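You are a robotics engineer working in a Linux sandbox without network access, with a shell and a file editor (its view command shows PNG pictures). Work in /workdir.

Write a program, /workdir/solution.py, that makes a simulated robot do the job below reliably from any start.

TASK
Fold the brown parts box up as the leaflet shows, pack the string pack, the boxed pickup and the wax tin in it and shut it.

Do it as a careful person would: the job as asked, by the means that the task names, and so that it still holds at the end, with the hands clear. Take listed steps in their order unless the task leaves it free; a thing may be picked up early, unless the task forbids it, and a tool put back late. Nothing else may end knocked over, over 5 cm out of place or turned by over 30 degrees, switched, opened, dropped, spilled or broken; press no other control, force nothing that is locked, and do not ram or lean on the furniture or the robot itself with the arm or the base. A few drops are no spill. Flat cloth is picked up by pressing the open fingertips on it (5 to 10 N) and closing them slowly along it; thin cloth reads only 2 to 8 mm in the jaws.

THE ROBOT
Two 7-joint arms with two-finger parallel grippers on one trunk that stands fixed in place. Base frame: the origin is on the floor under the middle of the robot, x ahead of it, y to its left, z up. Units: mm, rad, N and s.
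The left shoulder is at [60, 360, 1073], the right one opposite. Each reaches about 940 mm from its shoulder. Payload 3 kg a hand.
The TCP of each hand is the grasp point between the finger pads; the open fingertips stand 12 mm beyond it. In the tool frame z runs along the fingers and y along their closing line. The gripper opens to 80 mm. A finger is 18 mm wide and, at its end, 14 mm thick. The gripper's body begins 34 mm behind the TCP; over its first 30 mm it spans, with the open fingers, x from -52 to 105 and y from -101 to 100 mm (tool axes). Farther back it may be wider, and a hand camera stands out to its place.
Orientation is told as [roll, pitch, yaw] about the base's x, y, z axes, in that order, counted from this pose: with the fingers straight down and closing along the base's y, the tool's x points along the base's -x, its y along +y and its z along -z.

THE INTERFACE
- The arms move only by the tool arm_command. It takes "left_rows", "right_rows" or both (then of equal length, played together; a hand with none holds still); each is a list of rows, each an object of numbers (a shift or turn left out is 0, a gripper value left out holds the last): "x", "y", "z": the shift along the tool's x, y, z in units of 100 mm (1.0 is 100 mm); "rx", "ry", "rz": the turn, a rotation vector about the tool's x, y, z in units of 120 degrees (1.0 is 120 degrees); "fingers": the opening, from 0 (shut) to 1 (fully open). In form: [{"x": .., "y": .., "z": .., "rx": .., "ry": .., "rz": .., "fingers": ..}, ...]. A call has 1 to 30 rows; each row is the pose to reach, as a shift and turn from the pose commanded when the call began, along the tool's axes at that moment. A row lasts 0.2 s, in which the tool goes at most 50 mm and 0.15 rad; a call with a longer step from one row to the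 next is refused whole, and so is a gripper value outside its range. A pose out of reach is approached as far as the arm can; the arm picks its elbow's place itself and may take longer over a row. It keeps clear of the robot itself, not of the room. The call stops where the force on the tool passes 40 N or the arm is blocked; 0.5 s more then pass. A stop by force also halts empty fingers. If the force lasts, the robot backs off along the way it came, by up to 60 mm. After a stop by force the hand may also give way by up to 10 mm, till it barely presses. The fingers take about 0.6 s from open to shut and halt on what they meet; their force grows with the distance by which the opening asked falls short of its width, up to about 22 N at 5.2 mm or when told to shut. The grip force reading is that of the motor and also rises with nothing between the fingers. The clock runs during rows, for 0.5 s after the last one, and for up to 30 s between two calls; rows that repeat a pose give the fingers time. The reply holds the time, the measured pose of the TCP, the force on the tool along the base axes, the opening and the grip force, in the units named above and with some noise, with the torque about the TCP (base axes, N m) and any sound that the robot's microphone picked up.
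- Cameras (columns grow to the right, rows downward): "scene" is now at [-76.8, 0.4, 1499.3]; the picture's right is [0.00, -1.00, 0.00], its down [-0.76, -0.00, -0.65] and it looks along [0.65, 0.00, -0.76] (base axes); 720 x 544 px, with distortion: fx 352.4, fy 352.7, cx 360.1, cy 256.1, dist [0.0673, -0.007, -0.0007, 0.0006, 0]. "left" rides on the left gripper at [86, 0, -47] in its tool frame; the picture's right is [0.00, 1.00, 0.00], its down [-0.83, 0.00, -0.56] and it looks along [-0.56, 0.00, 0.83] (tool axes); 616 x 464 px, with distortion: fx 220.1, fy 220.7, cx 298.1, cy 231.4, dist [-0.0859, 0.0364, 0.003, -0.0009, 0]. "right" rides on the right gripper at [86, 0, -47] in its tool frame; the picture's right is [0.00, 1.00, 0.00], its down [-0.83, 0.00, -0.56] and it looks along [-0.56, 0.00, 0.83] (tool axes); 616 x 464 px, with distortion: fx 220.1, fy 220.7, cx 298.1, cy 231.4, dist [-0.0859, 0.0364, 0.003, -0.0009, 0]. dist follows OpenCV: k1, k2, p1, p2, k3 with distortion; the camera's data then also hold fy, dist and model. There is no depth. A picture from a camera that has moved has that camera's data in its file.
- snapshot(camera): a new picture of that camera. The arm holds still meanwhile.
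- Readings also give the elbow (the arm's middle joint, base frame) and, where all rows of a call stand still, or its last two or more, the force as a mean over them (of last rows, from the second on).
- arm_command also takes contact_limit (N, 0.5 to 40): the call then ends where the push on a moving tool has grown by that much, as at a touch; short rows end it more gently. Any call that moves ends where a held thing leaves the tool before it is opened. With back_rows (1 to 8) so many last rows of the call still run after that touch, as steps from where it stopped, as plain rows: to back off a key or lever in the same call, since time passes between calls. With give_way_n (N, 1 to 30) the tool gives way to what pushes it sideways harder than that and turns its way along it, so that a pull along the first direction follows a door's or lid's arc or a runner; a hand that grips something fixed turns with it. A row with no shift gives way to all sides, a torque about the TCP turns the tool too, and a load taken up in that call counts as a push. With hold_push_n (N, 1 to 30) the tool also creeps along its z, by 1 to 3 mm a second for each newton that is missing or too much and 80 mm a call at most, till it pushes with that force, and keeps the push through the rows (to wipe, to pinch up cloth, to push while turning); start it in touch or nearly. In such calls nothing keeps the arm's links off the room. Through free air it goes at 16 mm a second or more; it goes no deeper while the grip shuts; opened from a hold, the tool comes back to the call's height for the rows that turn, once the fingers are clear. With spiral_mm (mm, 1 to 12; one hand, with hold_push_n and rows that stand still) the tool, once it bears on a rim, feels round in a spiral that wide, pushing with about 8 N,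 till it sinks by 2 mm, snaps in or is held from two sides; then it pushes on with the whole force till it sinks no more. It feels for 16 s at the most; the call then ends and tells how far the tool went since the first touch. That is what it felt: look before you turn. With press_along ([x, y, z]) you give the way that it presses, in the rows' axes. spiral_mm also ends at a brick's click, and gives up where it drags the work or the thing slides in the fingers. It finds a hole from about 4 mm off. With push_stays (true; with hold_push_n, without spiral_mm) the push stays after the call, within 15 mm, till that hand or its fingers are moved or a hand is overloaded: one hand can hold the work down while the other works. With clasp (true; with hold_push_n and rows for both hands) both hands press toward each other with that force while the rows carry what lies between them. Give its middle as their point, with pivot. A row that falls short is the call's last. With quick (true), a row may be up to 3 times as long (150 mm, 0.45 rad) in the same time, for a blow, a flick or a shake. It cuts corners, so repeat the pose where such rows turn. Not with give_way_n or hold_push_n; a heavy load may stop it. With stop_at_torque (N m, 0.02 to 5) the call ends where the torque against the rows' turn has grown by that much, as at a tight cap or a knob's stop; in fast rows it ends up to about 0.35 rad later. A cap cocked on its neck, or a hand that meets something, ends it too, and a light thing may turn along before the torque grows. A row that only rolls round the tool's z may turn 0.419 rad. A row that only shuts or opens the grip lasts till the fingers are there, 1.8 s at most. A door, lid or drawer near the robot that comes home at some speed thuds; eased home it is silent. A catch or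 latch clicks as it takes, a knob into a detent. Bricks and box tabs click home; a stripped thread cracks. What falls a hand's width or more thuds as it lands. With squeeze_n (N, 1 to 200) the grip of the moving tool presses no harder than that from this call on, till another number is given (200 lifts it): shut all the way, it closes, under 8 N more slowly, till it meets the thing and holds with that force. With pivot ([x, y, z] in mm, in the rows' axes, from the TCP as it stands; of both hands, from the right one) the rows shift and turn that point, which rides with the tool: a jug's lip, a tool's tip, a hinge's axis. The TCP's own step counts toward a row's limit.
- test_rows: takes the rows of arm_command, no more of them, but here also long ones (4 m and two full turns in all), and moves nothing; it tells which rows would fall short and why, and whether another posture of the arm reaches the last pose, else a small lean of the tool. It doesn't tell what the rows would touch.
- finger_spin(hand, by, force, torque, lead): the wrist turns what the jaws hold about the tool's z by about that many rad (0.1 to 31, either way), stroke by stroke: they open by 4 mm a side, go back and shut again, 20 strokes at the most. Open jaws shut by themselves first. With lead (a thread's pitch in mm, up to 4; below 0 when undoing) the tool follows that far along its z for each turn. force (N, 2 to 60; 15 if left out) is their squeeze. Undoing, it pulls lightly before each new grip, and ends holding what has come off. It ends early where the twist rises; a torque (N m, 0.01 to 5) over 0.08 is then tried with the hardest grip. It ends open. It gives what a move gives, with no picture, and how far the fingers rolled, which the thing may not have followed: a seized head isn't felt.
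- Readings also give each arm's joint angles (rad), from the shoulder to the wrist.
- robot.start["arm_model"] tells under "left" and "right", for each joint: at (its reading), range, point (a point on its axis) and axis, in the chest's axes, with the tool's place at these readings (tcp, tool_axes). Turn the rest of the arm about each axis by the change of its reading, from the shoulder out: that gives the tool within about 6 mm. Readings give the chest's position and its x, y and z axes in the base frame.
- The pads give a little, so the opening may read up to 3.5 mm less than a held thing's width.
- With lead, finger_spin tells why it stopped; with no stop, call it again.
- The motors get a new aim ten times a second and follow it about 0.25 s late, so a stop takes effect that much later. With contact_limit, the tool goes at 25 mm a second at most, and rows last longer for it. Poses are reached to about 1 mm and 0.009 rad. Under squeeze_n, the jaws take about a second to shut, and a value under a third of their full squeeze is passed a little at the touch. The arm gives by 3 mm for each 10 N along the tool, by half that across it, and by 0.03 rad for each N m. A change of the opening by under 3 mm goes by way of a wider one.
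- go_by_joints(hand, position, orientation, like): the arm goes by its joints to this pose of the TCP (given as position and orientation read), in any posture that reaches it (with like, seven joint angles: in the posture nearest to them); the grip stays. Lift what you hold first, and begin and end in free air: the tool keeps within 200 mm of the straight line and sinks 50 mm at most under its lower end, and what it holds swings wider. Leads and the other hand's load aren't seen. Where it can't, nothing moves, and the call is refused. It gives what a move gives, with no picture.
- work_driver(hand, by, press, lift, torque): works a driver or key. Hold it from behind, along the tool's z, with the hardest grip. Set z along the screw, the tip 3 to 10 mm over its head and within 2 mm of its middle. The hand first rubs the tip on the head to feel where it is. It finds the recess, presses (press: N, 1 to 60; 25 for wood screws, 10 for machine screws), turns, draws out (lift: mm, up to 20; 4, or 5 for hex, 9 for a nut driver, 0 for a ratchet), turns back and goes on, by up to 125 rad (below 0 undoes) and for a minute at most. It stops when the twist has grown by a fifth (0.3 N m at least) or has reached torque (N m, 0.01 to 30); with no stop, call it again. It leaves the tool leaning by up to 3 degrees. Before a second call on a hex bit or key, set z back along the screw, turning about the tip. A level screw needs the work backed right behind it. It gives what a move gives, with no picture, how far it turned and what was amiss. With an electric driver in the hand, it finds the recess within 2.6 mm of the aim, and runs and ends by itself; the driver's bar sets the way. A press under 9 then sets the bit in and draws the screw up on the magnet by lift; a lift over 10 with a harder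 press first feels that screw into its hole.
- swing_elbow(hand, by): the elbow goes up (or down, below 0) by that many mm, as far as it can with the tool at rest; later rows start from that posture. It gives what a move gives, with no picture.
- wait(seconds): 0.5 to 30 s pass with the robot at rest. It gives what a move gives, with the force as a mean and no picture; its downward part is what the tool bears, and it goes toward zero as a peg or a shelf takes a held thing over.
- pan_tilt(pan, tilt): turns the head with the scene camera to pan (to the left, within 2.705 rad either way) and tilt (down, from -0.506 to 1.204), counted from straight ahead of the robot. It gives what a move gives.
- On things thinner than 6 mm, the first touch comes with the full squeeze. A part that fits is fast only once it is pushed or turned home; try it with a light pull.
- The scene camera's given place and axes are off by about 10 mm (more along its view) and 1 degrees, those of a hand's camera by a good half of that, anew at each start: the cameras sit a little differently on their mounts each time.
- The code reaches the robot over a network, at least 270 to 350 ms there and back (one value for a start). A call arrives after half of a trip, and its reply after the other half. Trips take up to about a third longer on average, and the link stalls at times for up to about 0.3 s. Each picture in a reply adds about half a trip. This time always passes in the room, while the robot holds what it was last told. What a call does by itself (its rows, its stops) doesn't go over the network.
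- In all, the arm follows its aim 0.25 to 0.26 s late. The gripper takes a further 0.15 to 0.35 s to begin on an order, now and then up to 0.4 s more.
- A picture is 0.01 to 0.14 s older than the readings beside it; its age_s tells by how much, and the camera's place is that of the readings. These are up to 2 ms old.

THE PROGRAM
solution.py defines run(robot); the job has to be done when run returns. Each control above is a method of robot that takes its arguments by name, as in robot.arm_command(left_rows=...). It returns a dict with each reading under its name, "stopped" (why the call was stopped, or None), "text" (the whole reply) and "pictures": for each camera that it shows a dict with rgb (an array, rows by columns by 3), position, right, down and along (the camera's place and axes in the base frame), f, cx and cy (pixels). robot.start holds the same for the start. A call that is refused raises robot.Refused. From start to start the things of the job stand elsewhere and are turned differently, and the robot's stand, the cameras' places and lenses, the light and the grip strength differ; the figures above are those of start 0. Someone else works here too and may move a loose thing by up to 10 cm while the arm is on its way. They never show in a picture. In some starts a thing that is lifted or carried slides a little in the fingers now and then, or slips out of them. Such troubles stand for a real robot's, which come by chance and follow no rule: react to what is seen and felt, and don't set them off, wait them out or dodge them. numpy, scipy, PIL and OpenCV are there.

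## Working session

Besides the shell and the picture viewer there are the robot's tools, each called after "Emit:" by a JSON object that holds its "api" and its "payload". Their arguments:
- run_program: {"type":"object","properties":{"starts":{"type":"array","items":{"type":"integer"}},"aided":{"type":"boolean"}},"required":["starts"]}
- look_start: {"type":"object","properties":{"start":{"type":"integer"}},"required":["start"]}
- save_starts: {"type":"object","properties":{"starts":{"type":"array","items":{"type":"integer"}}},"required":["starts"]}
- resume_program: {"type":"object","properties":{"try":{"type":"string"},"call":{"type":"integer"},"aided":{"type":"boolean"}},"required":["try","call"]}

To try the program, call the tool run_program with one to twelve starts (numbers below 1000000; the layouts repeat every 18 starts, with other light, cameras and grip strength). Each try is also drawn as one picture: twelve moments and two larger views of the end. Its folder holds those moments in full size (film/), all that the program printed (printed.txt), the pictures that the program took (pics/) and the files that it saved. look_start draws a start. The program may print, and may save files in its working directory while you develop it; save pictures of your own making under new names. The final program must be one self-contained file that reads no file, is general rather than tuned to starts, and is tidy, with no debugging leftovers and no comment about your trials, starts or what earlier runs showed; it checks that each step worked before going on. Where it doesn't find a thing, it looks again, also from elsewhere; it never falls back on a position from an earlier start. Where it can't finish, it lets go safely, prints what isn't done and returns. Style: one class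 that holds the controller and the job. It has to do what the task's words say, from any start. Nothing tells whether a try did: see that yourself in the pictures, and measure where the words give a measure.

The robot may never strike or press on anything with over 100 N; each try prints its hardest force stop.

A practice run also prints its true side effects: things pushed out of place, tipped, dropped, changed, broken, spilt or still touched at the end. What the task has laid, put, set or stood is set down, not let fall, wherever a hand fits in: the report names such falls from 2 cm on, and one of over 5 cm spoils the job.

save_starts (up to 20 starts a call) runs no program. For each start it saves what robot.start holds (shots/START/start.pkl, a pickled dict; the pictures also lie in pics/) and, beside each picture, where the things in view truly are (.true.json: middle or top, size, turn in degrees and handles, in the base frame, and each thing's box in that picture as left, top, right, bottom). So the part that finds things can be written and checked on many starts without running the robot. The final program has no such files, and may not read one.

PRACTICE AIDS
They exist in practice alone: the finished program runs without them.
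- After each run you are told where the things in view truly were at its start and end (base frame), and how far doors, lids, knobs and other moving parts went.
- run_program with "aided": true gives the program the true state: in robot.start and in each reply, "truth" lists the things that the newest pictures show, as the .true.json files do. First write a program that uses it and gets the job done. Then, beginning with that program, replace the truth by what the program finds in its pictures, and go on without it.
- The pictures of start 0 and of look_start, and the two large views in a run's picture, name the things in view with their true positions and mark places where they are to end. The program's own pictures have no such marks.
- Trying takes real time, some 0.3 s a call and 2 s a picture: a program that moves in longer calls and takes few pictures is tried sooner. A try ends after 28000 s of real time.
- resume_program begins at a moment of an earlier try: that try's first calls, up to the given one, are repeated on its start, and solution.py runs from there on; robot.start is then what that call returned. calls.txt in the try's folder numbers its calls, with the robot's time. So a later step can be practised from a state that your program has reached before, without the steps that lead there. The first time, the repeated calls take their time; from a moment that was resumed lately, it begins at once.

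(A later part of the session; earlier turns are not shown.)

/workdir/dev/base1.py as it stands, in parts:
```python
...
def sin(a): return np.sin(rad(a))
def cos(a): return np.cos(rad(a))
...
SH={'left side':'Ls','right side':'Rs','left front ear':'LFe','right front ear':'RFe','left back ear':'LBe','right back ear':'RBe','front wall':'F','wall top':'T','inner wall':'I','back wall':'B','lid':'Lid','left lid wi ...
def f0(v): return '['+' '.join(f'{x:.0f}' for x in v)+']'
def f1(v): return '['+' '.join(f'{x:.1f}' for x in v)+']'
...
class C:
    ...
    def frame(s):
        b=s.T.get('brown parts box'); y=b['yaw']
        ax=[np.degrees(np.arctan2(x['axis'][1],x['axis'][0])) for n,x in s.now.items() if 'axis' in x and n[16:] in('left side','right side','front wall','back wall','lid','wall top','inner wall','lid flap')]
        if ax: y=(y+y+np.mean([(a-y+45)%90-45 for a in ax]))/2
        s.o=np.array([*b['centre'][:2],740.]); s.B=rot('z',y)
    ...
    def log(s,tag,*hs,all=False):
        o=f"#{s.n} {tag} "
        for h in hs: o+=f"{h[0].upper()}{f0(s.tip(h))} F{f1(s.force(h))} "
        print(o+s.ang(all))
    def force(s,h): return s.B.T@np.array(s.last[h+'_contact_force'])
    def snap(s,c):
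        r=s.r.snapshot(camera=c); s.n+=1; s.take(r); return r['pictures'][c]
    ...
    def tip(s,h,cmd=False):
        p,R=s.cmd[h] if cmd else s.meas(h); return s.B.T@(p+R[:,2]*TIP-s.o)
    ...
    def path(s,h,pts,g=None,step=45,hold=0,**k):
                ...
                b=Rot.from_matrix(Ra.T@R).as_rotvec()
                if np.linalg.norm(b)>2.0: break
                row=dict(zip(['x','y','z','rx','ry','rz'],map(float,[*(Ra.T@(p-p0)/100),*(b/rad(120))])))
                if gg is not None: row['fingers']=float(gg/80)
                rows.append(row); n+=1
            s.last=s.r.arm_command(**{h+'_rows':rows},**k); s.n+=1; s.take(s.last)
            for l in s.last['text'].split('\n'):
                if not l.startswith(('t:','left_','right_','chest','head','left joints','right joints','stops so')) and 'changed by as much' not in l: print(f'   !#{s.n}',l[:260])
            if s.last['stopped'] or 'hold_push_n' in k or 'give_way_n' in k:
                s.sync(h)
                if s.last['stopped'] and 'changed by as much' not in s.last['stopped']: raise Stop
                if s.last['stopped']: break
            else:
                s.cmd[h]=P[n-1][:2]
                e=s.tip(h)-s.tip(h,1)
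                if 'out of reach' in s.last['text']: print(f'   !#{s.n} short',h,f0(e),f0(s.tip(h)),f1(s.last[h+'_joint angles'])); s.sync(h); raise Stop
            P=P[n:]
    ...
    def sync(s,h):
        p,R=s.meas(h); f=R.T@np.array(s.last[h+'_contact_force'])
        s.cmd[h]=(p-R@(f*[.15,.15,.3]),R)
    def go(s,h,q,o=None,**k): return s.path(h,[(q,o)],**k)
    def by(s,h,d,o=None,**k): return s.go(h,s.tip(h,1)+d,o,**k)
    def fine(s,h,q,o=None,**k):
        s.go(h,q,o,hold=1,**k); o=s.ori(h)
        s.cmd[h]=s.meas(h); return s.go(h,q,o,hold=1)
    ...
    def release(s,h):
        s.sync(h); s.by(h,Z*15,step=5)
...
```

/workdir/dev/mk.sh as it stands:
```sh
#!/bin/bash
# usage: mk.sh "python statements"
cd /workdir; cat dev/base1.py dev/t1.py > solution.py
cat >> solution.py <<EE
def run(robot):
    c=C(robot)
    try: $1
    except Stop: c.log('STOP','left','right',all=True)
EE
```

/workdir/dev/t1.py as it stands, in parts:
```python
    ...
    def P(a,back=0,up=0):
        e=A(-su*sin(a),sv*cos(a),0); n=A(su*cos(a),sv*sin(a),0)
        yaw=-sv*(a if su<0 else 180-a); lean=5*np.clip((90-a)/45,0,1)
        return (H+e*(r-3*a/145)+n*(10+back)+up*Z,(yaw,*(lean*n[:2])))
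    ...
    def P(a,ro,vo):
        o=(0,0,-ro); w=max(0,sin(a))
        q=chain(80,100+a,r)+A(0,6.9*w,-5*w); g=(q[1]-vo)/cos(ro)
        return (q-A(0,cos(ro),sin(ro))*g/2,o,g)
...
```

Emit:
{"api": "resume_program", "payload": {"try": "019_start3", "call": 168, "aided": true}}

```text
start 3: the program ran to its end; ended at 412 s after 17 calls; force stops 0; side effects: order inner is still touched; order lid is still touched; picture: runs/020_start3/film.png
truly, at the start (base frame, mm): brown parts box middle [488.0, -1.0, 741.0], turned -3.0 degrees; string pack middle [741.0, 136.0, 748.0], turned 98.0 degrees; brown parts box inside top [488.0, 1.0, 743.0], turned -3.0 degrees; boxed pickup middle [748.0, 3.0, 750.0], turned 65.0 degrees; wax tin middle [707.0, -123.0, 749.0], turned -172.0 degrees; brown parts box right lid wing middle [592.0, 185.0, 741.0], turned to 0.0 degrees (shut 90.0, open 0.0); brown parts box lid flap middle [500.0, 273.0, 741.0], turned to 0.0 degrees (shut 90.0, open 0.0); brown parts box lid middle [496.0, 186.0, 741.0], turned to -0.0 degrees (shut 90.0, open 0.0); brown parts box right back ear middle [598.0, 90.0, 741.0], turned to 0.0 degrees (shut 90.0, open 0.0); brown parts box inner wall middle [481.0, -152.0, 741.0], turned to 0.0 degrees (shut 90.0, open 0.0); brown parts box wall top middle [482.0, -125.0, 741.0], turned to -0.0 degrees (shut 90.0, open 0.0); brown parts box back wall middle [492.0, 95.0, 741.0], turned to -0.0 degrees (shut 90.0, open 0.0); brown parts box front wall middle [483.0, -97.0, 741.0], turned to -0.0 degrees (shut 90.0, open 0.0); brown parts box right front ear middle [589.0, -103.0, 741.0], turned to -0.0 degrees (shut 90.0, open 0.0); brown parts box left lid wing middle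 [401.0, 194.0, 741.0], turned to 0.0 degrees (shut 90.0, open 0.0); pin block middle [768.0, 465.0, 749.0], turned -90.0 degrees
truly, at the end (base frame, mm): brown parts box middle [490.0, -2.0, 742.0], turned 0.0 degrees; string pack middle [741.0, 136.0, 748.0], turned 98.0 degrees; brown parts box inside top [490.0, -1.0, 743.0], turned 0.0 degrees; boxed pickup middle [748.0, 3.0, 750.0], turned 65.0 degrees; wax tin middle [707.0, -123.0, 749.0], turned -172.0 degrees; brown parts box front wall middle [489.0, -75.0, 766.0], turned to 88.7 degrees (shut 90.0, open 0.0); brown parts box inner wall middle [489.0, -60.0, 774.0], turned to 110.1 degrees (shut 90.0, open 0.0); brown parts box wall top middle [489.0, -73.0, 793.0], turned to 45.4 degrees (shut 90.0, open 0.0); brown parts box lid middle [490.0, 185.0, 741.0], turned to 0.2 degrees (shut 90.0, open 0.0); brown parts box right front ear middle [543.0, -71.0, 767.0], turned to 89.5 degrees (shut 90.0, open 0.0); brown parts box left front ear middle [436.0, -71.0, 767.0], turned to 89.5 degrees (shut 90.0, open 0.0); brown parts box back wall middle [490.0, 94.0, 742.0], turned to -0.2 degrees (shut 90.0, open 0.0); brown parts box right back ear middle [546.0, 72.0, 767.0], turned to 77.0 degrees (shut 90.0, open 0.0); brown parts box left back ear middle [434.0, 73.0, 767.0], turned to 75.9 degrees (shut 90.0, open 0.0); brown parts box right lid wing middle [586.0, 188.0, 742.0], turned to 1.0 degrees (shut 90.0, open 0.0); brown parts box left lid wing middle [395.0, 188.0, 742.0], turned to 1.1 degrees (shut 90.0, open 0.0)
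truly, parts that move: brown parts box right lid wing turns from 90 (shut) to 0 (open) degrees: 0 at the start, 0 to 1 on the way, 1 at the end; brown parts box lid flap turns from 90 (shut) to 0 (open) degrees: 0 at the start, 0 to 0 on the way, 0 at the end; brown parts box lid turns from 90 (shut) to 0 (open) degrees: -0 at the start, -0 to 1.1 on the way, 0.2 at the end; brown parts box right back ear turns from 90 (shut) to 0 (open) degrees: 0 at the start, 0 to 77.1 on the way, 77 at the end; brown parts box inner wall turns from 90 (shut) to 0 (open) degrees: 0 at the start, 0 to 123 on the way, 110.1 at the end; brown parts box wall top turns from 90 (shut) to 0 (open) degrees: -0 at the start, -0 to 58.1 on the way, 45.4 at the end; brown parts box back wall turns from 90 (shut) to 0 (open) degrees: -0 at the start, -1.1 to 0.9 on the way, -0.2 at the end; brown parts box front wall turns from 90 (shut) to 0 (open) degrees: -0 at the start, -0 to 90.6 on the way, 88.7 at the end
#2 roll 20 g=39.8/38.8 f=0.9 R[0 -64 40] F[0.0 0.2 3.7] box[0 0 1]y0t0 Ls=82 Rs=82 LFe=89 RFe=90 LBe=76 RBe=77 F=89 T=10 I=105 
#3 roll 40 g=32.2/32.3 f=2.5 R[1 -62 38] F[0.9 2.8 13.9] box[0 -1 1]y0t0 T=16 I=110 
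#4 roll 55 g=27.2/26.6 f=3.5 R[1 -62 33] F[-0.7 6.0 11.2] box[0 -1 1]y0t0 Ls=84 Rs=84 T=23 I=114 
#5 roll 70 g=21.0/19.5 f=12.5 R[1 -64 30] F[-0.6 3.6 10.0] box[0 -1 1]y0t0 Ls=86 Rs=86 T=33 I=118 
#6 roll 80 g=15.0/13.9 f=5.2 R[0 -67 27] F[2.6 1.3 10.7] box[0 -1 2]y0t0 T=42 I=123 
#7 roll 90 g=9.6/7.8 f=17.1 R[1 -69 24] F[-0.4 2.3 5.3] box[0 -1 2]y0t0 T=53 
#8 pinch g=8.4 f=38.6 R[1 -70 23] F[0.3 -1.1 7.8] box[0 -1 2]y0t0 Ls=88 Rs=88 T=58 
#10 loose R[0 -69 23] F[2.0 3.8 -0.5] box[0 -1 3]y0t0 T=50 
#11 palm R[0 -70 14] F[-0.1 3.5 2.8] box[0 -1 2]y0t0 T=55 I=121 
#12 palm R[0 -71 11] F[-0.3 3.5 2.2] box[0 -1 2]y0t0 
#13 palm R[0 -70 9] F[-0.3 2.3 3.7] box[0 -1 2]y0t0 
#14 palm R[0 -70 9] F[-4.1 3.0 7.4] box[1 -1 2]y0t0 
#15 palm R[0 -70 9] F[-4.7 0.8 12.7] box[1 -1 2]y0t0 T=58 I=118 
#16 open R[1 -70 19] F[-0.3 2.1 0.6] box[1 -1 2]y0t0 Ls=88 Rs=88 LFe=90 RFe=90 LBe=76 RBe=77 F=89 T=45 I=110 B=-0 Lid=0 Lw=1 Rw=1
```

```bash
cd /workdir && ls runs/020_start3/pics; python3 -c "
from PIL import Image
import glob
fs=sorted(glob.glob('runs/020_start3/pics/*.png'))[-2:]
ims=[Image.open(f).convert('RGB') for f in fs]
W=Image.new('RGB',(616*2,464))
for i,m in enumerate(ims): W.paste(m,(616*i,0))
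W.save('pics/a.png')"
cat >> dev/t1.py <<'E'
def test_roll3(c,r=30):
    h='right'
    c.by(h,0*Z,g=11,hold=5); c.log(f'pinch g={c.last["right_grip_width"]:.1f} f={c.last["right_gripper_force"]:.1f}',h,all=True)
    for f in (10,20,30):
        c.by(h,0*Z,hold=10,hold_push_n=f); c.log('palm',h)
    c.by(h,0*Z,g=0,hold=5); c.log(f'pinch g={c.last["right_grip_width"]:.1f} f={c.last["right_gripper_force"]:.1f}',h)
    c.by(h,0*Z,g=30,hold=5); c.log('open',h)
    c.by(h,60*Z,g=40,hold=5); c.log('open',h,all=True); c.snap('right')
E
dev/mk.sh "c.snap('right'); test_roll3(c)"
```

```text
214_right.json
214_right.png
223_right.json
223_right.png
231_right.json
231_right.png
```

View /workdir/pics/a.png

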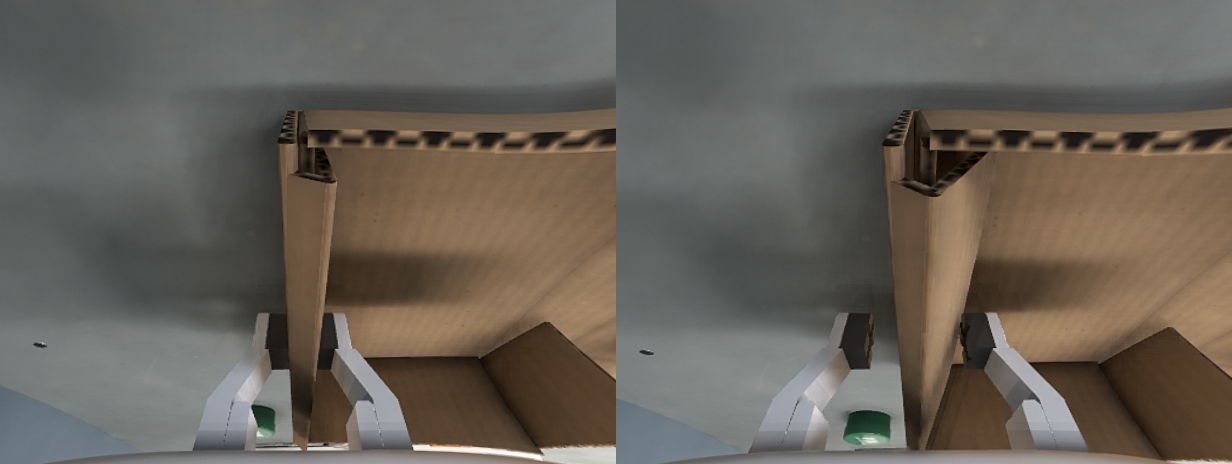

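Emit:
{"api": "resume_program", "payload": {"try": "020_start3", "call": 180, "aided": true}}

```text
start 3: the program ran to its end; ended at 426 s after 9 calls; force stops 0; side effects: order inner is still touched; order lid is still touched; picture: runs/021_start3/film.png
truly, at the start (base frame, mm): brown parts box middle [488.0, -1.0, 741.0], turned -3.0 degrees; string pack middle [741.0, 136.0, 748.0], turned 98.0 degrees; brown parts box inside top [488.0, 1.0, 743.0], turned -3.0 degrees; boxed pickup middle [748.0, 3.0, 750.0], turned 65.0 degrees; wax tin middle [707.0, -123.0, 749.0], turned -172.0 degrees; brown parts box right lid wing middle [592.0, 185.0, 741.0], turned to 0.0 degrees (shut 90.0, open 0.0); brown parts box lid flap middle [500.0, 273.0, 741.0], turned to 0.0 degrees (shut 90.0, open 0.0); brown parts box lid middle [496.0, 186.0, 741.0], turned to -0.0 degrees (shut 90.0, open 0.0); brown parts box right back ear middle [598.0, 90.0, 741.0], turned to 0.0 degrees (shut 90.0, open 0.0); brown parts box inner wall middle [481.0, -152.0, 741.0], turned to 0.0 degrees (shut 90.0, open 0.0); brown parts box wall top middle [482.0, -125.0, 741.0], turned to -0.0 degrees (shut 90.0, open 0.0); brown parts box back wall middle [492.0, 95.0, 741.0], turned to -0.0 degrees (shut 90.0, open 0.0); brown parts box front wall middle [483.0, -97.0, 741.0], turned to -0.0 degrees (shut 90.0, open 0.0); brown parts box right front ear middle [589.0, -103.0, 741.0], turned to -0.0 degrees (shut 90.0, open 0.0); brown parts box left lid wing middle [401.0, 194.0, 741.0], turned to 0.0 degrees (shut 90.0, open 0.0); pin block middle [768.0, 465.0, 749.0], turned -90.0 degrees
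truly, at the end (base frame, mm): brown parts box middle [490.0, -3.0, 742.0], turned 0.0 degrees; string pack middle [741.0, 136.0, 748.0], turned 98.0 degrees; brown parts box inside top [490.0, -1.0, 743.0], turned 0.0 degrees; boxed pickup middle [748.0, 3.0, 750.0], turned 65.0 degrees; wax tin middle [707.0, -123.0, 749.0], turned -172.0 degrees; brown parts box inner wall middle [490.0, -70.0, 793.0], turned to 75.3 degrees (shut 90.0, open 0.0); brown parts box wall top middle [490.0, -95.0, 789.0], turned to 39.2 degrees (shut 90.0, open 0.0); brown parts box lid middle [490.0, 185.0, 741.0], turned to 0.1 degrees (shut 90.0, open 0.0); brown parts box front wall middle [490.0, -85.0, 764.0], turned to 64.1 degrees (shut 90.0, open 0.0); brown parts box back wall middle [490.0, 94.0, 741.0], turned to -0.1 degrees (shut 90.0, open 0.0); brown parts box right front ear middle [544.0, -73.0, 768.0], turned to 86.6 degrees (shut 90.0, open 0.0); brown parts box left front ear middle [436.0, -73.0, 768.0], turned to 86.5 degrees (shut 90.0, open 0.0); brown parts box right back ear middle [547.0, 72.0, 768.0], turned to 76.9 degrees (shut 90.0, open 0.0); brown parts box left back ear middle [433.0, 72.0, 768.0], turned to 75.8 degrees (shut 90.0, open 0.0); brown parts box right lid wing middle [586.0, 187.0, 742.0], turned to 1.0 degrees (shut 90.0, open 0.0); brown parts box left lid wing middle [395.0, 188.0, 742.0], turned to 1.1 degrees (shut 90.0, open 0.0)
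truly, parts that move: brown parts box right lid wing turns from 90 (shut) to 0 (open) degrees: 0 at the start, 0 to 1 on the way, 1 at the end; brown parts box lid flap turns from 90 (shut) to 0 (open) degrees: 0 at the start, 0 to 0 on the way, 0 at the end; brown parts box lid turns from 90 (shut) to 0 (open) degrees: -0 at the start, -0 to 1.1 on the way, 0.1 at the end; brown parts box right back ear turns from 90 (shut) to 0 (open) degrees: 0 at the start, 0 to 77 on the way, 76.9 at the end; brown parts box inner wall turns from 90 (shut) to 0 (open) degrees: 0 at the start, 0 to 123 on the way, 75.3 at the end; brown parts box wall top turns from 90 (shut) to 0 (open) degrees: -0 at the start, -0 to 72.6 on the way, 39.2 at the end; brown parts box back wall turns from 90 (shut) to 0 (open) degrees: -0 at the start, -1.5 to -0 on the way, -0.1 at the end; brown parts box front wall turns from 90 (shut) to 0 (open) degrees: -0 at the start, -0 to 90.6 on the way, 64.1 at the end
#2 pinch g=11.3 f=2.0 R[0 -69 11] F[0.6 3.2 0.9] box[0 0 2]y0t0 Ls=88 Rs=88 LFe=90 RFe=90 LBe=76 RBe=77 F=91 T=57 I=121 B=-1 Lid=1 Lw=1 Rw=1 
#3 palm R[1 -68 9] F[-2.4 0.2 11.6] box[1 0 2]y0t0 T=58 I=119 
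#4 palm R[1 -68 8] F[-1.9 3.5 17.9] box[1 0 2]y0t0 T=70 I=108 
#5 palm R[1 -68 7] F[-5.5 -1.7 30.5] box[1 0 2]y0t0 
#6 pinch g=9.0 f=32.8 R[1 -69 7] F[-7.2 -3.2 30.5] box[1 -1 2]y0t0 T=73 
#7 open R[1 -69 8] F[0.8 2.0 2.5] box[1 -1 2]y0t0 F=89 T=62 I=104 
#8 open R[1 -70 55] F[-0.3 -0.4 0.8] box[1 -1 2]y0t0 Ls=86 Rs=86 LFe=86 RFe=87 LBe=76 RBe=77 F=64 T=39 I=75 B=-0 Lid=0 Lw=1 Rw=1
```

```bash
cd /workdir && cat >> dev/t1.py <<'E'
def det(c,tag,h='right'):
    a={v:c.now.get('brown parts box '+k,{'now':np.nan})['now'] for k,v in SH.items()}
    F,T,I=a['F'],a['T'],a['I']
    v=-71.7-48.8*cos(F)-6.9*cos(F+T)-49.6*cos(F+T+I); z=1.5+48.8*sin(F)+6.9*sin(F+T)+49.6*sin(F+T+I)
    print(f"#{c.n} {tag} {f1(c.tip(h))} F{f0(c.force(h))} g={c.last[h+'_grip_width']:.1f}/{c.last[h+'_gripper_force']:.0f} S={a['Ls']:.1f},{a['Rs']:.1f} FTI={F},{T},{I} tab {v:.1f},{z:.1f}")
def test_roll4(c):
    h='right'
    c.by(h,0*Z,g=16,hold=5); det(c,'loose')
    c.release('left'); c.go('left',[0,150,75]); c.fine('left',[0,77,58],(-90,0,10),g=80)
    c.go('left',[0,77,40],contact_limit=5,step=2); c.log('ears','left')
    c.by('left',0*Z,hold=8,hold_push_n=15,push_stays=True,press_along=-Z); c.log('ears','left'); det(c,'held')
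    c.by(h,0*Z,g=11,hold=5); det(c,'pinch')
    for f in (15,25):
        c.by(h,0*Z,hold=8,hold_push_n=f); det(c,'palm')
    for sq in (3,6,10,20):
        c.by(h,0*Z,g=0,hold=6,squeeze_n=sq); det(c,'sq')
        c.by(h,0*Z,hold=8,hold_push_n=25); det(c,'palm')
    c.by(h,0*Z,g=30,hold=5); det(c,'open')
E
dev/mk.sh "c.snap('right'); test_roll4(c)"
```

```text
(no output)
```

Emit:
{"api": "resume_program", "payload": {"try": "020_start3", "call": 180, "aided": true}}

```text
start 3: the program ran to its end; ended at 411 s after 4 calls; force stops 0; side effects: order front is still touched; order inner is still touched; picture: runs/022_start3/film.png
truly, at the start (base frame, mm): brown parts box middle [488.0, -1.0, 741.0], turned -3.0 degrees; string pack middle [741.0, 136.0, 748.0], turned 98.0 degrees; brown parts box inside top [488.0, 1.0, 743.0], turned -3.0 degrees; boxed pickup middle [748.0, 3.0, 750.0], turned 65.0 degrees; wax tin middle [707.0, -123.0, 749.0], turned -172.0 degrees; brown parts box right lid wing middle [592.0, 185.0, 741.0], turned to 0.0 degrees (shut 90.0, open 0.0); brown parts box lid flap middle [500.0, 273.0, 741.0], turned to 0.0 degrees (shut 90.0, open 0.0); brown parts box lid middle [496.0, 186.0, 741.0], turned to -0.0 degrees (shut 90.0, open 0.0); brown parts box right back ear middle [598.0, 90.0, 741.0], turned to 0.0 degrees (shut 90.0, open 0.0); brown parts box inner wall middle [481.0, -152.0, 741.0], turned to 0.0 degrees (shut 90.0, open 0.0); brown parts box wall top middle [482.0, -125.0, 741.0], turned to -0.0 degrees (shut 90.0, open 0.0); brown parts box back wall middle [492.0, 95.0, 741.0], turned to -0.0 degrees (shut 90.0, open 0.0); brown parts box front wall middle [483.0, -97.0, 741.0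], turned to -0.0 degrees (shut 90.0, open 0.0); brown parts box right front ear middle [589.0, -103.0, 741.0], turned to -0.0 degrees (shut 90.0, open 0.0); brown parts box left lid wing middle [401.0, 194.0, 741.0], turned to 0.0 degrees (shut 90.0, open 0.0); pin block middle [768.0, 465.0, 749.0], turned -90.0 degrees
truly, at the end (base frame, mm): brown parts box middle [491.0, -7.0, 742.0], turned 0.0 degrees; string pack middle [741.0, 136.0, 748.0], turned 98.0 degrees; brown parts box inside top [491.0, -5.0, 743.0], turned 0.0 degrees; boxed pickup middle [748.0, 3.0, 750.0], turned 65.0 degrees; wax tin middle [707.0, -123.0, 749.0], turned -172.0 degrees; brown parts box front wall middle [491.0, -78.0, 766.0], turned to 90.4 degrees (shut 90.0, open 0.0); brown parts box inner wall middle [491.0, -69.0, 771.0], turned to 120.7 degrees (shut 90.0, open 0.0); brown parts box wall top middle [491.0, -75.0, 793.0], turned to 50.5 degrees (shut 90.0, open 0.0); brown parts box lid middle [491.0, 180.0, 742.0], turned to 0.0 degrees (shut 90.0, open 0.0); brown parts box left front ear middle [437.0, -75.0, 767.0], turned to 89.8 degrees (shut 90.0, open 0.0); brown parts box back wall middle [491.0, 89.0, 742.0], turned to -0.0 degrees (shut 90.0, open 0.0); brown parts box left back ear middle [435.0, 68.0, 767.0], turned to 75.6 degrees (shut 90.0, open 0.0); brown parts box right back ear middle [547.0, 68.0, 767.0], turned to 76.6 degrees (shut 90.0, open 0.0); brown parts box left side middle [408.0, -7.0, 766.0], turned to 87.5 degrees (shut 90.0, open 0.0); brown parts box right side middle [573.0, -7.0, 766.0], turned to 87.5 degrees (shut 90.0, open 0.0); brown parts box left lid wing middle [396.0, 184.0, 742.0], turned to 1.1 degrees (shut 90.0, open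 0.0)
truly, parts that move: brown parts box right lid wing turns from 90 (shut) to 0 (open) degrees: 0 at the start, 0 to 1 on the way, 1 at the end; brown parts box lid flap turns from 90 (shut) to 0 (open) degrees: 0 at the start, 0 to 0 on the way, 0 at the end; brown parts box lid turns from 90 (shut) to 0 (open) degrees: -0 at the start, -0 to 0.7 on the way, 0 at the end; brown parts box right back ear turns from 90 (shut) to 0 (open) degrees: 0 at the start, 0 to 77 on the way, 76.6 at the end; brown parts box inner wall turns from 90 (shut) to 0 (open) degrees: 0 at the start, 0 to 120.9 on the way, 120.7 at the end; brown parts box wall top turns from 90 (shut) to 0 (open) degrees: -0 at the start, -0 to 55.9 on the way, 50.5 at the end; brown parts box back wall turns from 90 (shut) to 0 (open) degrees: -0 at the start, -1 to -0 on the way, -0 at the end; brown parts box front wall turns from 90 (shut) to 0 (open) degrees: -0 at the start, -0 to 90.5 on the way, 90.4 at the end
#2 loose [-0.2 -69.4 10.2] F[0 1 0] g=31.6/1 S=87.6,87.7 FTI=89.6,49.5,115.8 tab -53.9,6.9
   !#4 stopped in row 2 (right hand): the held thing left the tool; the commanded pose is now the measured one
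#4 STOP L[0 151 29] F[-0.7 0.7 1.9] R[-1 -69 11] F[-2.8 2.0 0.8] box[-1 -4 3]y0t0 Ls=88 Rs=88 LFe=90 LBe=76 RBe=77 F=90 T=50 I=121 B=0 Lid=0 Rw=1
```

```bash
cd /workdir && python3 - <<'E'
s=open('dev/base1.py').read()
s=s.replace("""            if s.last['stopped'] or 'hold_push_n' in k""","""            if s.last['stopped'] and 'held thing left' in s.last['stopped']:
                s.sync(h); P=P[int(np.argmin([np.linalg.norm(p[0]-s.cmd[h][0]) for p in P[:n]])):]; continue
            if s.last['stopped'] or 'hold_push_n' in k""")
open('dev/base1.py','w').write(s)
s=open('dev/t1.py').read()
s=s.replace("c.by(h,0*Z,g=16,hold=5); det(c,'loose')","c.by(h,0*Z,g=20,hold=5); det(c,'loose')")
open('dev/t1.py','w').write(s)
E
dev/mk.sh "c.snap('right'); test_roll4(c)"
```

```text
(no output)
```

Emit:
{"api": "resume_program", "payload": {"try": "020_start3", "call": 180, "aided": true}}

```text
start 3: the program ran to its end; ended at 448 s after 20 calls; force stops 0; side effects: order right back ear is still touched; order left back ear is still touched; order roll is still touched; picture: runs/023_start3/film.png
truly, at the start (base frame, mm): brown parts box middle [488.0, -1.0, 741.0], turned -3.0 degrees; string pack middle [741.0, 136.0, 748.0], turned 98.0 degrees; brown parts box inside top [488.0, 1.0, 743.0], turned -3.0 degrees; boxed pickup middle [748.0, 3.0, 750.0], turned 65.0 degrees; wax tin middle [707.0, -123.0, 749.0], turned -172.0 degrees; brown parts box right lid wing middle [592.0, 185.0, 741.0], turned to 0.0 degrees (shut 90.0, open 0.0); brown parts box lid flap middle [500.0, 273.0, 741.0], turned to 0.0 degrees (shut 90.0, open 0.0); brown parts box lid middle [496.0, 186.0, 741.0], turned to -0.0 degrees (shut 90.0, open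 0.0); brown parts box right back ear middle [598.0, 90.0, 741.0], turned to 0.0 degrees (shut 90.0, open 0.0); brown parts box inner wall middle [481.0, -152.0, 741.0], turned to 0.0 degrees (shut 90.0, open 0.0); brown parts box wall top middle [482.0, -125.0, 741.0], turned to -0.0 degrees (shut 90.0, open 0.0); brown parts box back wall middle [492.0, 95.0, 741.0], turned to -0.0 degrees (shut 90.0, open 0.0); brown parts box front wall middle [483.0, -97.0, 741.0], turned to -0.0 degrees (shut 90.0, open 0.0); brown parts box right front ear middle [589.0, -103.0, 741.0], turned to -0.0 degrees (shut 90.0, open 0.0); brown parts box left lid wing middle [401.0, 194.0, 741.0], turned to 0.0 degrees (shut 90.0, open 0.0); pin block middle [768.0, 465.0, 749.0], turned -90.0 degrees
truly, at the end (base frame, mm): brown parts box middle [490.0, -7.0, 741.0], turned 0.0 degrees; string pack middle [741.0, 136.0, 748.0], turned 98.0 degrees; brown parts box inside top [490.0, -5.0, 743.0], turned 0.0 degrees; boxed pickup middle [748.0, 3.0, 750.0], turned 65.0 degrees; wax tin middle [707.0, -123.0, 749.0], turned -172.0 degrees; brown parts box front wall middle [490.0, -78.0, 766.0], turned to 90.6 degrees (shut 90.0, open 0.0); brown parts box inner wall middle [490.0, -70.0, 769.0], turned to 105.9 degrees (shut 90.0, open 0.0); brown parts box wall top middle [490.0, -74.0, 792.0], turned to 69.2 degrees (shut 90.0, open 0.0); brown parts box left front ear middle [438.0, -74.0, 766.0], turned to 90.5 degrees (shut 90.0, open 0.0); brown parts box back wall middle [491.0, 90.0, 741.0], turned to 0.1 degrees (shut 90.0, open 0.0); brown parts box right back ear middle [546.0, 66.0, 767.0], turned to 79.3 degrees (shut 90.0, open 0.0); brown parts box left back ear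 middle [436.0, 67.0, 766.0], turned to 78.9 degrees (shut 90.0, open 0.0); brown parts box right side middle [573.0, -7.0, 766.0], turned to 88.3 degrees (shut 90.0, open 0.0); brown parts box left side middle [409.0, -6.0, 766.0], turned to 89.6 degrees (shut 90.0, open 0.0); brown parts box lid middle [492.0, 181.0, 742.0], turned to -0.1 degrees (shut 90.0, open 0.0); brown parts box right lid wing middle [587.0, 183.0, 742.0], turned to 0.9 degrees (shut 90.0, open 0.0)
truly, parts that move: brown parts box right lid wing turns from 90 (shut) to 0 (open) degrees: 0 at the start, 0 to 1 on the way, 0.9 at the end; brown parts box lid flap turns from 90 (shut) to 0 (open) degrees: 0 at the start, 0 to 0 on the way, 0 at the end; brown parts box lid turns from 90 (shut) to 0 (open) degrees: -0 at the start, -0.1 to 0.7 on the way, -0.1 at the end; brown parts box right back ear turns from 90 (shut) to 0 (open) degrees: 0 at the start, 0 to 79.3 on the way, 79.3 at the end; brown parts box inner wall turns from 90 (shut) to 0 (open) degrees: 0 at the start, 0 to 121.6 on the way, 105.9 at the end; brown parts box wall top turns from 90 (shut) to 0 (open) degrees: -0 at the start, -0 to 69.9 on the way, 69.2 at the end; brown parts box back wall turns from 90 (shut) to 0 (open) degrees: -0 at the start, -1 to 0.3 on the way, 0.1 at the end; brown parts box front wall turns from 90 (shut) to 0 (open) degrees: -0 at the start, -0 to 90.6 on the way, 90.6 at the end
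#2 loose [0.1 -69.3 10.5] F[1 2 2] g=20.2/1 S=87.7,87.7 FTI=90.1,53.9,118.5 tab -59.6,5.2
#7 ears L[0 77 49] F[-0.2 0.3 1.6] box[0 -7 2]y0t0 Ls=88 Rs=88 LFe=90 LBe=76 RBe=77 F=90 T=48 I=116 
#8 ears L[1 77 47] F[-2.6 3.3 16.6] box[0 -7 2]y0t0 Ls=90 
#8 held [0.3 -69.8 10.4] F[0 0 1] g=20.5/2 S=89.7,87.3 FTI=89.8,48.1,116.6 tab -53.5,7.1
#9 pinch [-0.0 -72.4 9.4] F[0 -6 -1] g=12.3/7 S=89.7,87.6 FTI=90.5,53.3,121.6 tab -61.7,4.9
#10 palm [0.5 -72.1 9.0] F[-3 -8 15] g=12.3/7 S=89.5,87.8 FTI=90.5,55.2,120.1 tab -61.9,4.7
#11 palm [1.0 -71.8 8.6] F[-7 -11 25] g=12.4/9 S=89.5,87.9 FTI=90.5,58.7,116.4 tab -61.5,4.4
#12 sq [1.1 -71.1 7.5] F[-4 -8 23] g=13.8/6 S=89.5,88.2 FTI=90.5,67.2,106.5 tab -59.9,3.6
#13 palm [1.2 -70.9 7.2] F[-6 -8 27] g=14.6/5 S=89.4,88.3 FTI=90.5,69.6,104.0 tab -59.7,3.3
#14 sq [1.4 -70.8 7.2] F[-5 -9 26] g=14.6/5 S=89.4,88.3 FTI=90.5,69.5,103.9 tab -59.5,3.3
#15 palm [1.5 -70.7 7.2] F[-6 -10 27] g=14.7/4 S=89.4,88.3 FTI=90.5,69.5,103.8 tab -59.4,3.3
#16 sq [1.6 -70.8 7.2] F[-4 -9 28] g=13.9/10 S=89.4,88.3 FTI=90.4,69.7,103.7 tab -59.5,3.3
#17 palm [1.8 -70.8 7.4] F[-3 -8 24] g=13.9/10 S=89.5,88.3 FTI=90.3,69.7,103.8 tab -59.6,3.3
#18 sq [1.9 -71.2 7.4] F[-5 -9 26] g=13.6/17 S=89.5,88.3 FTI=89.9,69.9,104.3 tab -60.2,3.3
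#19 palm [2.2 -71.3 7.3] F[-2 -11 23] g=12.9/17 S=89.6,88.3 FTI=89.9,69.6,105.5 tab -61.0,3.3
#20 open [2.0 -70.1 7.3] F[-1 -6 23] g=29.7/0 S=89.6,88.3 FTI=90.6,69.2,105.9 tab -61.0,3.2
```

```bash
cd /workdir && cat >> dev/t1.py <<'E'
def test_roll5(c):
    h='right'; c.frame()
    c.go(h,[0,-68.5,15],g=30,hold=2); det(c,'up')
    c.by(h,0*Z,g=0,hold=8,squeeze_n=6); det(c,'sq')
    for f in (8,15,25,30):
        c.by(h,0*Z,hold=8,hold_push_n=f); det(c,'palm')
    for sq in (12,20):
        c.by(h,0*Z,g=0,hold=6,squeeze_n=sq); det(c,'sq')
        c.by(h,0*Z,hold=8,hold_push_n=30); det(c,'palm')
    c.by(h,0*Z,g=30,hold=5); det(c,'open')
    c.by(h,10*Z,hold=5); det(c,'open')
E
dev/mk.sh "c.snap('right'); test_roll5(c)"
```

```text
(no output)
```

Emit:
{"api": "resume_program", "payload": {"try": "023_start3", "call": 188, "aided": true}}

```text
start 3: the program ran to its end; ended at 451 s after 13 calls; force stops 0; side effects: order inner is still touched; order right back ear is still touched; order left back ear is still touched; order roll is still touched; picture: runs/024_start3/film.png
truly, at the start (base frame, mm): brown parts box middle [488.0, -1.0, 741.0], turned -3.0 degrees; string pack middle [741.0, 136.0, 748.0], turned 98.0 degrees; brown parts box inside top [488.0, 1.0, 743.0], turned -3.0 degrees; boxed pickup middle [748.0, 3.0, 750.0], turned 65.0 degrees; wax tin middle [707.0, -123.0, 749.0], turned -172.0 degrees; brown parts box right lid wing middle [592.0, 185.0, 741.0], turned to 0.0 degrees (shut 90.0, open 0.0); brown parts box lid flap middle [500.0, 273.0, 741.0], turned to 0.0 degrees (shut 90.0, open 0.0); brown parts box lid middle [496.0, 186.0, 741.0], turned to -0.0 degrees (shut 90.0, open 0.0); brown parts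 box right back ear middle [598.0, 90.0, 741.0], turned to 0.0 degrees (shut 90.0, open 0.0); brown parts box inner wall middle [481.0, -152.0, 741.0], turned to 0.0 degrees (shut 90.0, open 0.0); brown parts box wall top middle [482.0, -125.0, 741.0], turned to -0.0 degrees (shut 90.0, open 0.0); brown parts box back wall middle [492.0, 95.0, 741.0], turned to -0.0 degrees (shut 90.0, open 0.0); brown parts box front wall middle [483.0, -97.0, 741.0], turned to -0.0 degrees (shut 90.0, open 0.0); brown parts box right front ear middle [589.0, -103.0, 741.0], turned to -0.0 degrees (shut 90.0, open 0.0); brown parts box left lid wing middle [401.0, 194.0, 741.0], turned to 0.0 degrees (shut 90.0, open 0.0); pin block middle [768.0, 465.0, 749.0], turned -90.0 degrees
truly, at the end (base frame, mm): brown parts box middle [490.0, -12.0, 741.0], turned 0.0 degrees; string pack middle [741.0, 136.0, 748.0], turned 98.0 degrees; brown parts box inside top [490.0, -10.0, 743.0], turned 0.0 degrees; boxed pickup middle [748.0, 3.0, 750.0], turned 65.0 degrees; wax tin middle [707.0, -123.0, 749.0], turned -172.0 degrees; brown parts box front wall middle [490.0, -83.0, 766.0], turned to 90.3 degrees (shut 90.0, open 0.0); brown parts box inner wall middle [490.0, -70.0, 770.0], turned to 101.4 degrees (shut 90.0, open 0.0); brown parts box wall top middle [490.0, -80.0, 792.0], turned to 62.1 degrees (shut 90.0, open 0.0); brown parts box left front ear middle [438.0, -80.0, 765.0], turned to 89.8 degrees (shut 90.0, open 0.0); brown parts box back wall middle [491.0, 84.0, 741.0], turned to 0.2 degrees (shut 90.0, open 0.0); brown parts box right back ear middle [546.0, 65.0, 766.0], turned to 71.8 degrees (shut 90.0, open 0.0); brown parts box left back ear middle [436.0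, 66.0, 765.0], turned to 70.6 degrees (shut 90.0, open 0.0); brown parts box left side middle [409.0, -11.0, 766.0], turned to 91.3 degrees (shut 90.0, open 0.0); brown parts box right side middle [572.0, -12.0, 766.0], turned to 89.7 degrees (shut 90.0, open 0.0); brown parts box lid middle [491.0, 175.0, 742.0], turned to -0.1 degrees (shut 90.0, open 0.0); brown parts box right lid wing middle [587.0, 178.0, 742.0], turned to 0.9 degrees (shut 90.0, open 0.0)
truly, parts that move: brown parts box right lid wing turns from 90 (shut) to 0 (open) degrees: 0 at the start, 0 to 1 on the way, 0.9 at the end; brown parts box lid flap turns from 90 (shut) to 0 (open) degrees: 0 at the start, 0 to 0 on the way, 0 at the end; brown parts box lid turns from 90 (shut) to 0 (open) degrees: -0 at the start, -0.1 to 0.7 on the way, -0.1 at the end; brown parts box right back ear turns from 90 (shut) to 0 (open) degrees: 0 at the start, 0 to 77 on the way, 71.8 at the end; brown parts box inner wall turns from 90 (shut) to 0 (open) degrees: 0 at the start, 0 to 121.6 on the way, 101.4 at the end; brown parts box wall top turns from 90 (shut) to 0 (open) degrees: -0 at the start, -0 to 69.6 on the way, 62.1 at the end; brown parts box back wall turns from 90 (shut) to 0 (open) degrees: -0 at the start, -1 to 2.2 on the way, 0.2 at the end; brown parts box front wall turns from 90 (shut) to 0 (open) degrees: -0 at the start, -0 to 90.5 on the way, 90.3 at the end
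#2 up [-0.5 -68.1 14.4] F[0 2 -0] g=30.8/2 S=90.4,87.4 FTI=89.5,46.1,115.3 tab -51.0,8.3
#3 sq [-0.2 -69.5 14.5] F[1 -3 0] g=12.0/5 S=90.5,87.8 FTI=90.5,53.1,121.6 tab -61.6,5.0
#4 palm [-0.1 -70.0 9.3] F[-2 -6 9] g=12.1/5 S=91.2,87.9 FTI=90.5,54.4,120.6 tab -61.7,4.8
#5 palm [0.2 -69.9 9.1] F[-5 -7 14] g=12.4/5 S=91.1,88.8 FTI=90.5,55.8,119.2 tab -61.6,4.7
#6 palm [0.6 -69.3 8.0] F[-8 -9 25] g=12.7/8 S=91.0,89.1 FTI=90.5,61.8,113.0 tab -61.1,4.1
#7 palm [0.6 -69.2 7.2] F[-8 -10 30] g=13.1/8 S=90.9,89.3 FTI=90.0,69.5,105.7 tab -61.1,3.3
#8 sq [0.8 -69.3 7.1] F[-6 -10 31] g=13.3/11 S=90.9,89.4 FTI=89.9,69.5,105.7 tab -61.1,3.3
#9 palm [1.0 -69.2 7.2] F[-8 -9 28] g=13.2/10 S=90.9,89.5 FTI=89.9,69.5,105.7 tab -61.1,3.3
#10 sq [1.1 -69.3 7.4] F[-6 -10 30] g=12.3/18 S=90.9,89.6 FTI=89.9,69.6,105.9 tab -61.3,3.3
#11 palm [1.3 -69.2 7.4] F[-3 -10 26] g=12.3/17 S=91.0,89.6 FTI=89.9,69.6,106.2 tab -61.6,3.3
#12 open [1.4 -70.4 8.4] F[1 3 2] g=30.3/0 S=91.1,89.6 FTI=88.9,59.6,105.6 tab -53.2,6.2
#13 open [1.1 -68.8 8.3] F[3 -0 8] g=29.8/0 S=91.3,89.7 FTI=90.3,62.1,101.4 tab -51.5,5.9
```

```bash
cd /workdir && cat >> dev/t1.py <<'E'
def test_roll5(c):
    h='right'; c.frame()
    c.go(h,[0,-68.5,13],g=30,hold=2); det(c,'up')
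    c.by(h,0*Z,g=7.5,hold=6); det(c,'sq')
    for f in (12,20,26,30):
        c.by(h,0*Z,hold=8,hold_push_n=f,give_way_n=3); det(c,'palm')
    for dv in (-1,2,-1):
        c.by(h,A(0,dv,-.7),hold=3); det(c,'wig')
    c.by(h,0*Z,g=30,hold=5); det(c,'open')
    c.by(h,10*Z,hold=5); det(c,'open')
E
dev/mk.sh "c.snap('right'); test_roll5(c)"
```

```text
(no output)
```

Emit:
{"api": "resume_program", "payload": {"try": "023_start3", "call": 188, "aided": true}}

```text
start 3: the program ran to its end; ended at 445 s after 12 calls; force stops 0; side effects: order inner is still touched; order right back ear is still touched; order left back ear is still touched; order roll is still touched; picture: runs/025_start3/film.png
truly, at the start (base frame, mm): brown parts box middle [488.0, -1.0, 741.0], turned -3.0 degrees; string pack middle [741.0, 136.0, 748.0], turned 98.0 degrees; brown parts box inside top [488.0, 1.0, 743.0], turned -3.0 degrees; boxed pickup middle [748.0, 3.0, 750.0], turned 65.0 degrees; wax tin middle [707.0, -123.0, 749.0], turned -172.0 degrees; brown parts box right lid wing middle [592.0, 185.0, 741.0], turned to 0.0 degrees (shut 90.0, open 0.0); brown parts box lid flap middle [500.0, 273.0, 741.0], turned to 0.0 degrees (shut 90.0, open 0.0); brown parts box lid middle [496.0, 186.0, 741.0], turned to -0.0 degrees (shut 90.0, open 0.0); brown parts box right back ear middle [598.0, 90.0, 741.0], turned to 0.0 degrees (shut 90.0, open 0.0); brown parts box inner wall middle [481.0, -152.0, 741.0], turned to 0.0 degrees (shut 90.0, open 0.0); brown parts box wall top middle [482.0, -125.0, 741.0], turned to -0.0 degrees (shut 90.0, open 0.0); brown parts box back wall middle [492.0, 95.0, 741.0], turned to -0.0 degrees (shut 90.0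, open 0.0); brown parts box front wall middle [483.0, -97.0, 741.0], turned to -0.0 degrees (shut 90.0, open 0.0); brown parts box right front ear middle [589.0, -103.0, 741.0], turned to -0.0 degrees (shut 90.0, open 0.0); brown parts box left lid wing middle [401.0, 194.0, 741.0], turned to 0.0 degrees (shut 90.0, open 0.0); pin block middle [768.0, 465.0, 749.0], turned -90.0 degrees
truly, at the end (base frame, mm): brown parts box middle [489.0, -11.0, 741.0], turned -1.0 degrees; string pack middle [741.0, 136.0, 748.0], turned 98.0 degrees; brown parts box inside top [489.0, -10.0, 743.0], turned -1.0 degrees; boxed pickup middle [748.0, 3.0, 750.0], turned 65.0 degrees; wax tin middle [707.0, -123.0, 749.0], turned -172.0 degrees; brown parts box front wall middle [489.0, -83.0, 766.0], turned to 88.9 degrees (shut 90.0, open 0.0); brown parts box inner wall middle [489.0, -71.0, 771.0], turned to 105.8 degrees (shut 90.0, open 0.0); brown parts box wall top middle [489.0, -81.0, 792.0], turned to 59.3 degrees (shut 90.0, open 0.0); brown parts box left front ear middle [437.0, -79.0, 765.0], turned to 89.6 degrees (shut 90.0, open 0.0); brown parts box right front ear middle [541.0, -80.0, 766.0], turned to 89.5 degrees (shut 90.0, open 0.0); brown parts box back wall middle [490.0, 85.0, 742.0], turned to 0.3 degrees (shut 90.0, open 0.0); brown parts box right back ear middle [546.0, 65.0, 766.0], turned to 71.7 degrees (shut 90.0, open 0.0); brown parts box left back ear middle [435.0, 66.0, 765.0], turned to 71.4 degrees (shut 90.0, open 0.0); brown parts box left side middle [408.0, -11.0, 766.0], turned to 91.1 degrees (shut 90.0, open 0.0); brown parts box right side middle [571.0, -12.0, 766.0], turned to 89.1 degrees (shut 90.0, open 0.0); brown parts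 box lid middle [491.0, 176.0, 742.0], turned to -0.1 degrees (shut 90.0, open 0.0)
truly, parts that move: brown parts box right lid wing turns from 90 (shut) to 0 (open) degrees: 0 at the start, 0 to 0 on the way, 0 at the end; brown parts box lid flap turns from 90 (shut) to 0 (open) degrees: 0 at the start, 0 to 0 on the way, 0 at the end; brown parts box lid turns from 90 (shut) to 0 (open) degrees: -0 at the start, -0.1 to -0 on the way, -0.1 at the end; brown parts box right back ear turns from 90 (shut) to 0 (open) degrees: 0 at the start, 0 to 76.7 on the way, 71.7 at the end; brown parts box inner wall turns from 90 (shut) to 0 (open) degrees: 0 at the start, 0 to 120.8 on the way, 105.8 at the end; brown parts box wall top turns from 90 (shut) to 0 (open) degrees: -0 at the start, -0 to 66.3 on the way, 59.3 at the end; brown parts box back wall turns from 90 (shut) to 0 (open) degrees: -0 at the start, -0 to 1.1 on the way, 0.3 at the end; brown parts box front wall turns from 90 (shut) to 0 (open) degrees: -0 at the start, -0 to 90.5 on the way, 88.9 at the end
#2 up [-0.6 -68.4 12.8] F[0 3 1] g=30.8/1 S=90.2,87.4 FTI=89.6,46.6,116.3 tab -52.1,7.8
#3 sq [-0.5 -70.1 11.6] F[-1 -2 0] g=9.0/17 S=90.5,87.7 FTI=90.5,58.6,120.8 tab -65.3,4.2
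#4 palm [-0.5 -70.3 8.9] F[-1 -1 11] g=9.0/16 S=90.5,87.9 FTI=90.5,59.9,119.6 tab -65.3,4.1
#5 palm [-0.4 -70.3 8.8] F[-1 -2 19] g=9.0/17 S=90.6,88.0 FTI=90.5,60.6,118.9 tab -65.2,4.0
#6 palm [-0.2 -70.4 8.1] F[-2 -2 26] g=9.0/17 S=90.7,88.1 FTI=90.5,61.4,118.2 tab -65.3,3.9
#7 palm [-0.1 -70.4 7.9] F[-2 0 31] g=9.0/18 S=90.7,88.5 FTI=90.3,63.3,116.4 tab -65.3,3.8
#8 wig [-0.1 -70.4 7.8] F[-3 -0 31] g=9.0/17 S=90.7,88.7 FTI=90.3,64.3,115.5 tab -65.3,3.7
#9 wig [-0.1 -70.4 7.7] F[-2 -3 31] g=9.1/17 S=90.7,88.8 FTI=90.2,65.3,114.5 tab -65.3,3.6
#10 wig [-0.1 -70.5 7.6] F[0 0 33] g=9.1/18 S=90.7,88.9 FTI=90.2,66.3,113.6 tab -65.3,3.5
#11 open [-0.3 -70.1 8.8] F[1 2 2] g=30.4/1 S=91.1,89.1 FTI=89.0,57.7,107.4 tab -53.2,6.4
#12 open [-0.3 -70.1 8.5] F[2 4 12] g=30.4/1 S=91.1,89.1 FTI=88.9,59.2,105.9 tab -53.1,6.3
```

```bash
cd /workdir && cat >> dev/t1.py <<'E'
def test_roll5(c):
    h='right'; c.frame()
    c.go(h,[0,-57.5,13],g=34,hold=2); det(c,'up')
    for f in (12,20,26,30):
        c.by(h,0*Z,hold=8,hold_push_n=f,give_way_n=3); det(c,'palm')
    c.frame(); c.go(h,[0,-57.5,12],hold=2); det(c,'up')
    for g in (26,19,13,8):
        c.go(h,[0,-73.5+max(g,10)/2,12],g=g,hold=4); det(c,'sq')
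    for f in (20,30):
        c.by(h,0*Z,hold=8,hold_push_n=f,give_way_n=3); det(c,'palm')
    c.by(h,0*Z,g=13,hold=10,hold_push_n=30,give_way_n=3); det(c,'open')
    c.by(h,0*Z,hold=8,hold_push_n=30,give_way_n=3); det(c,'palm')
    c.by(h,10*Z,g=30,hold=5); det(c,'open')
E
dev/mk.sh "c.snap('right'); test_roll5(c)"
```

```text
(no output)
```

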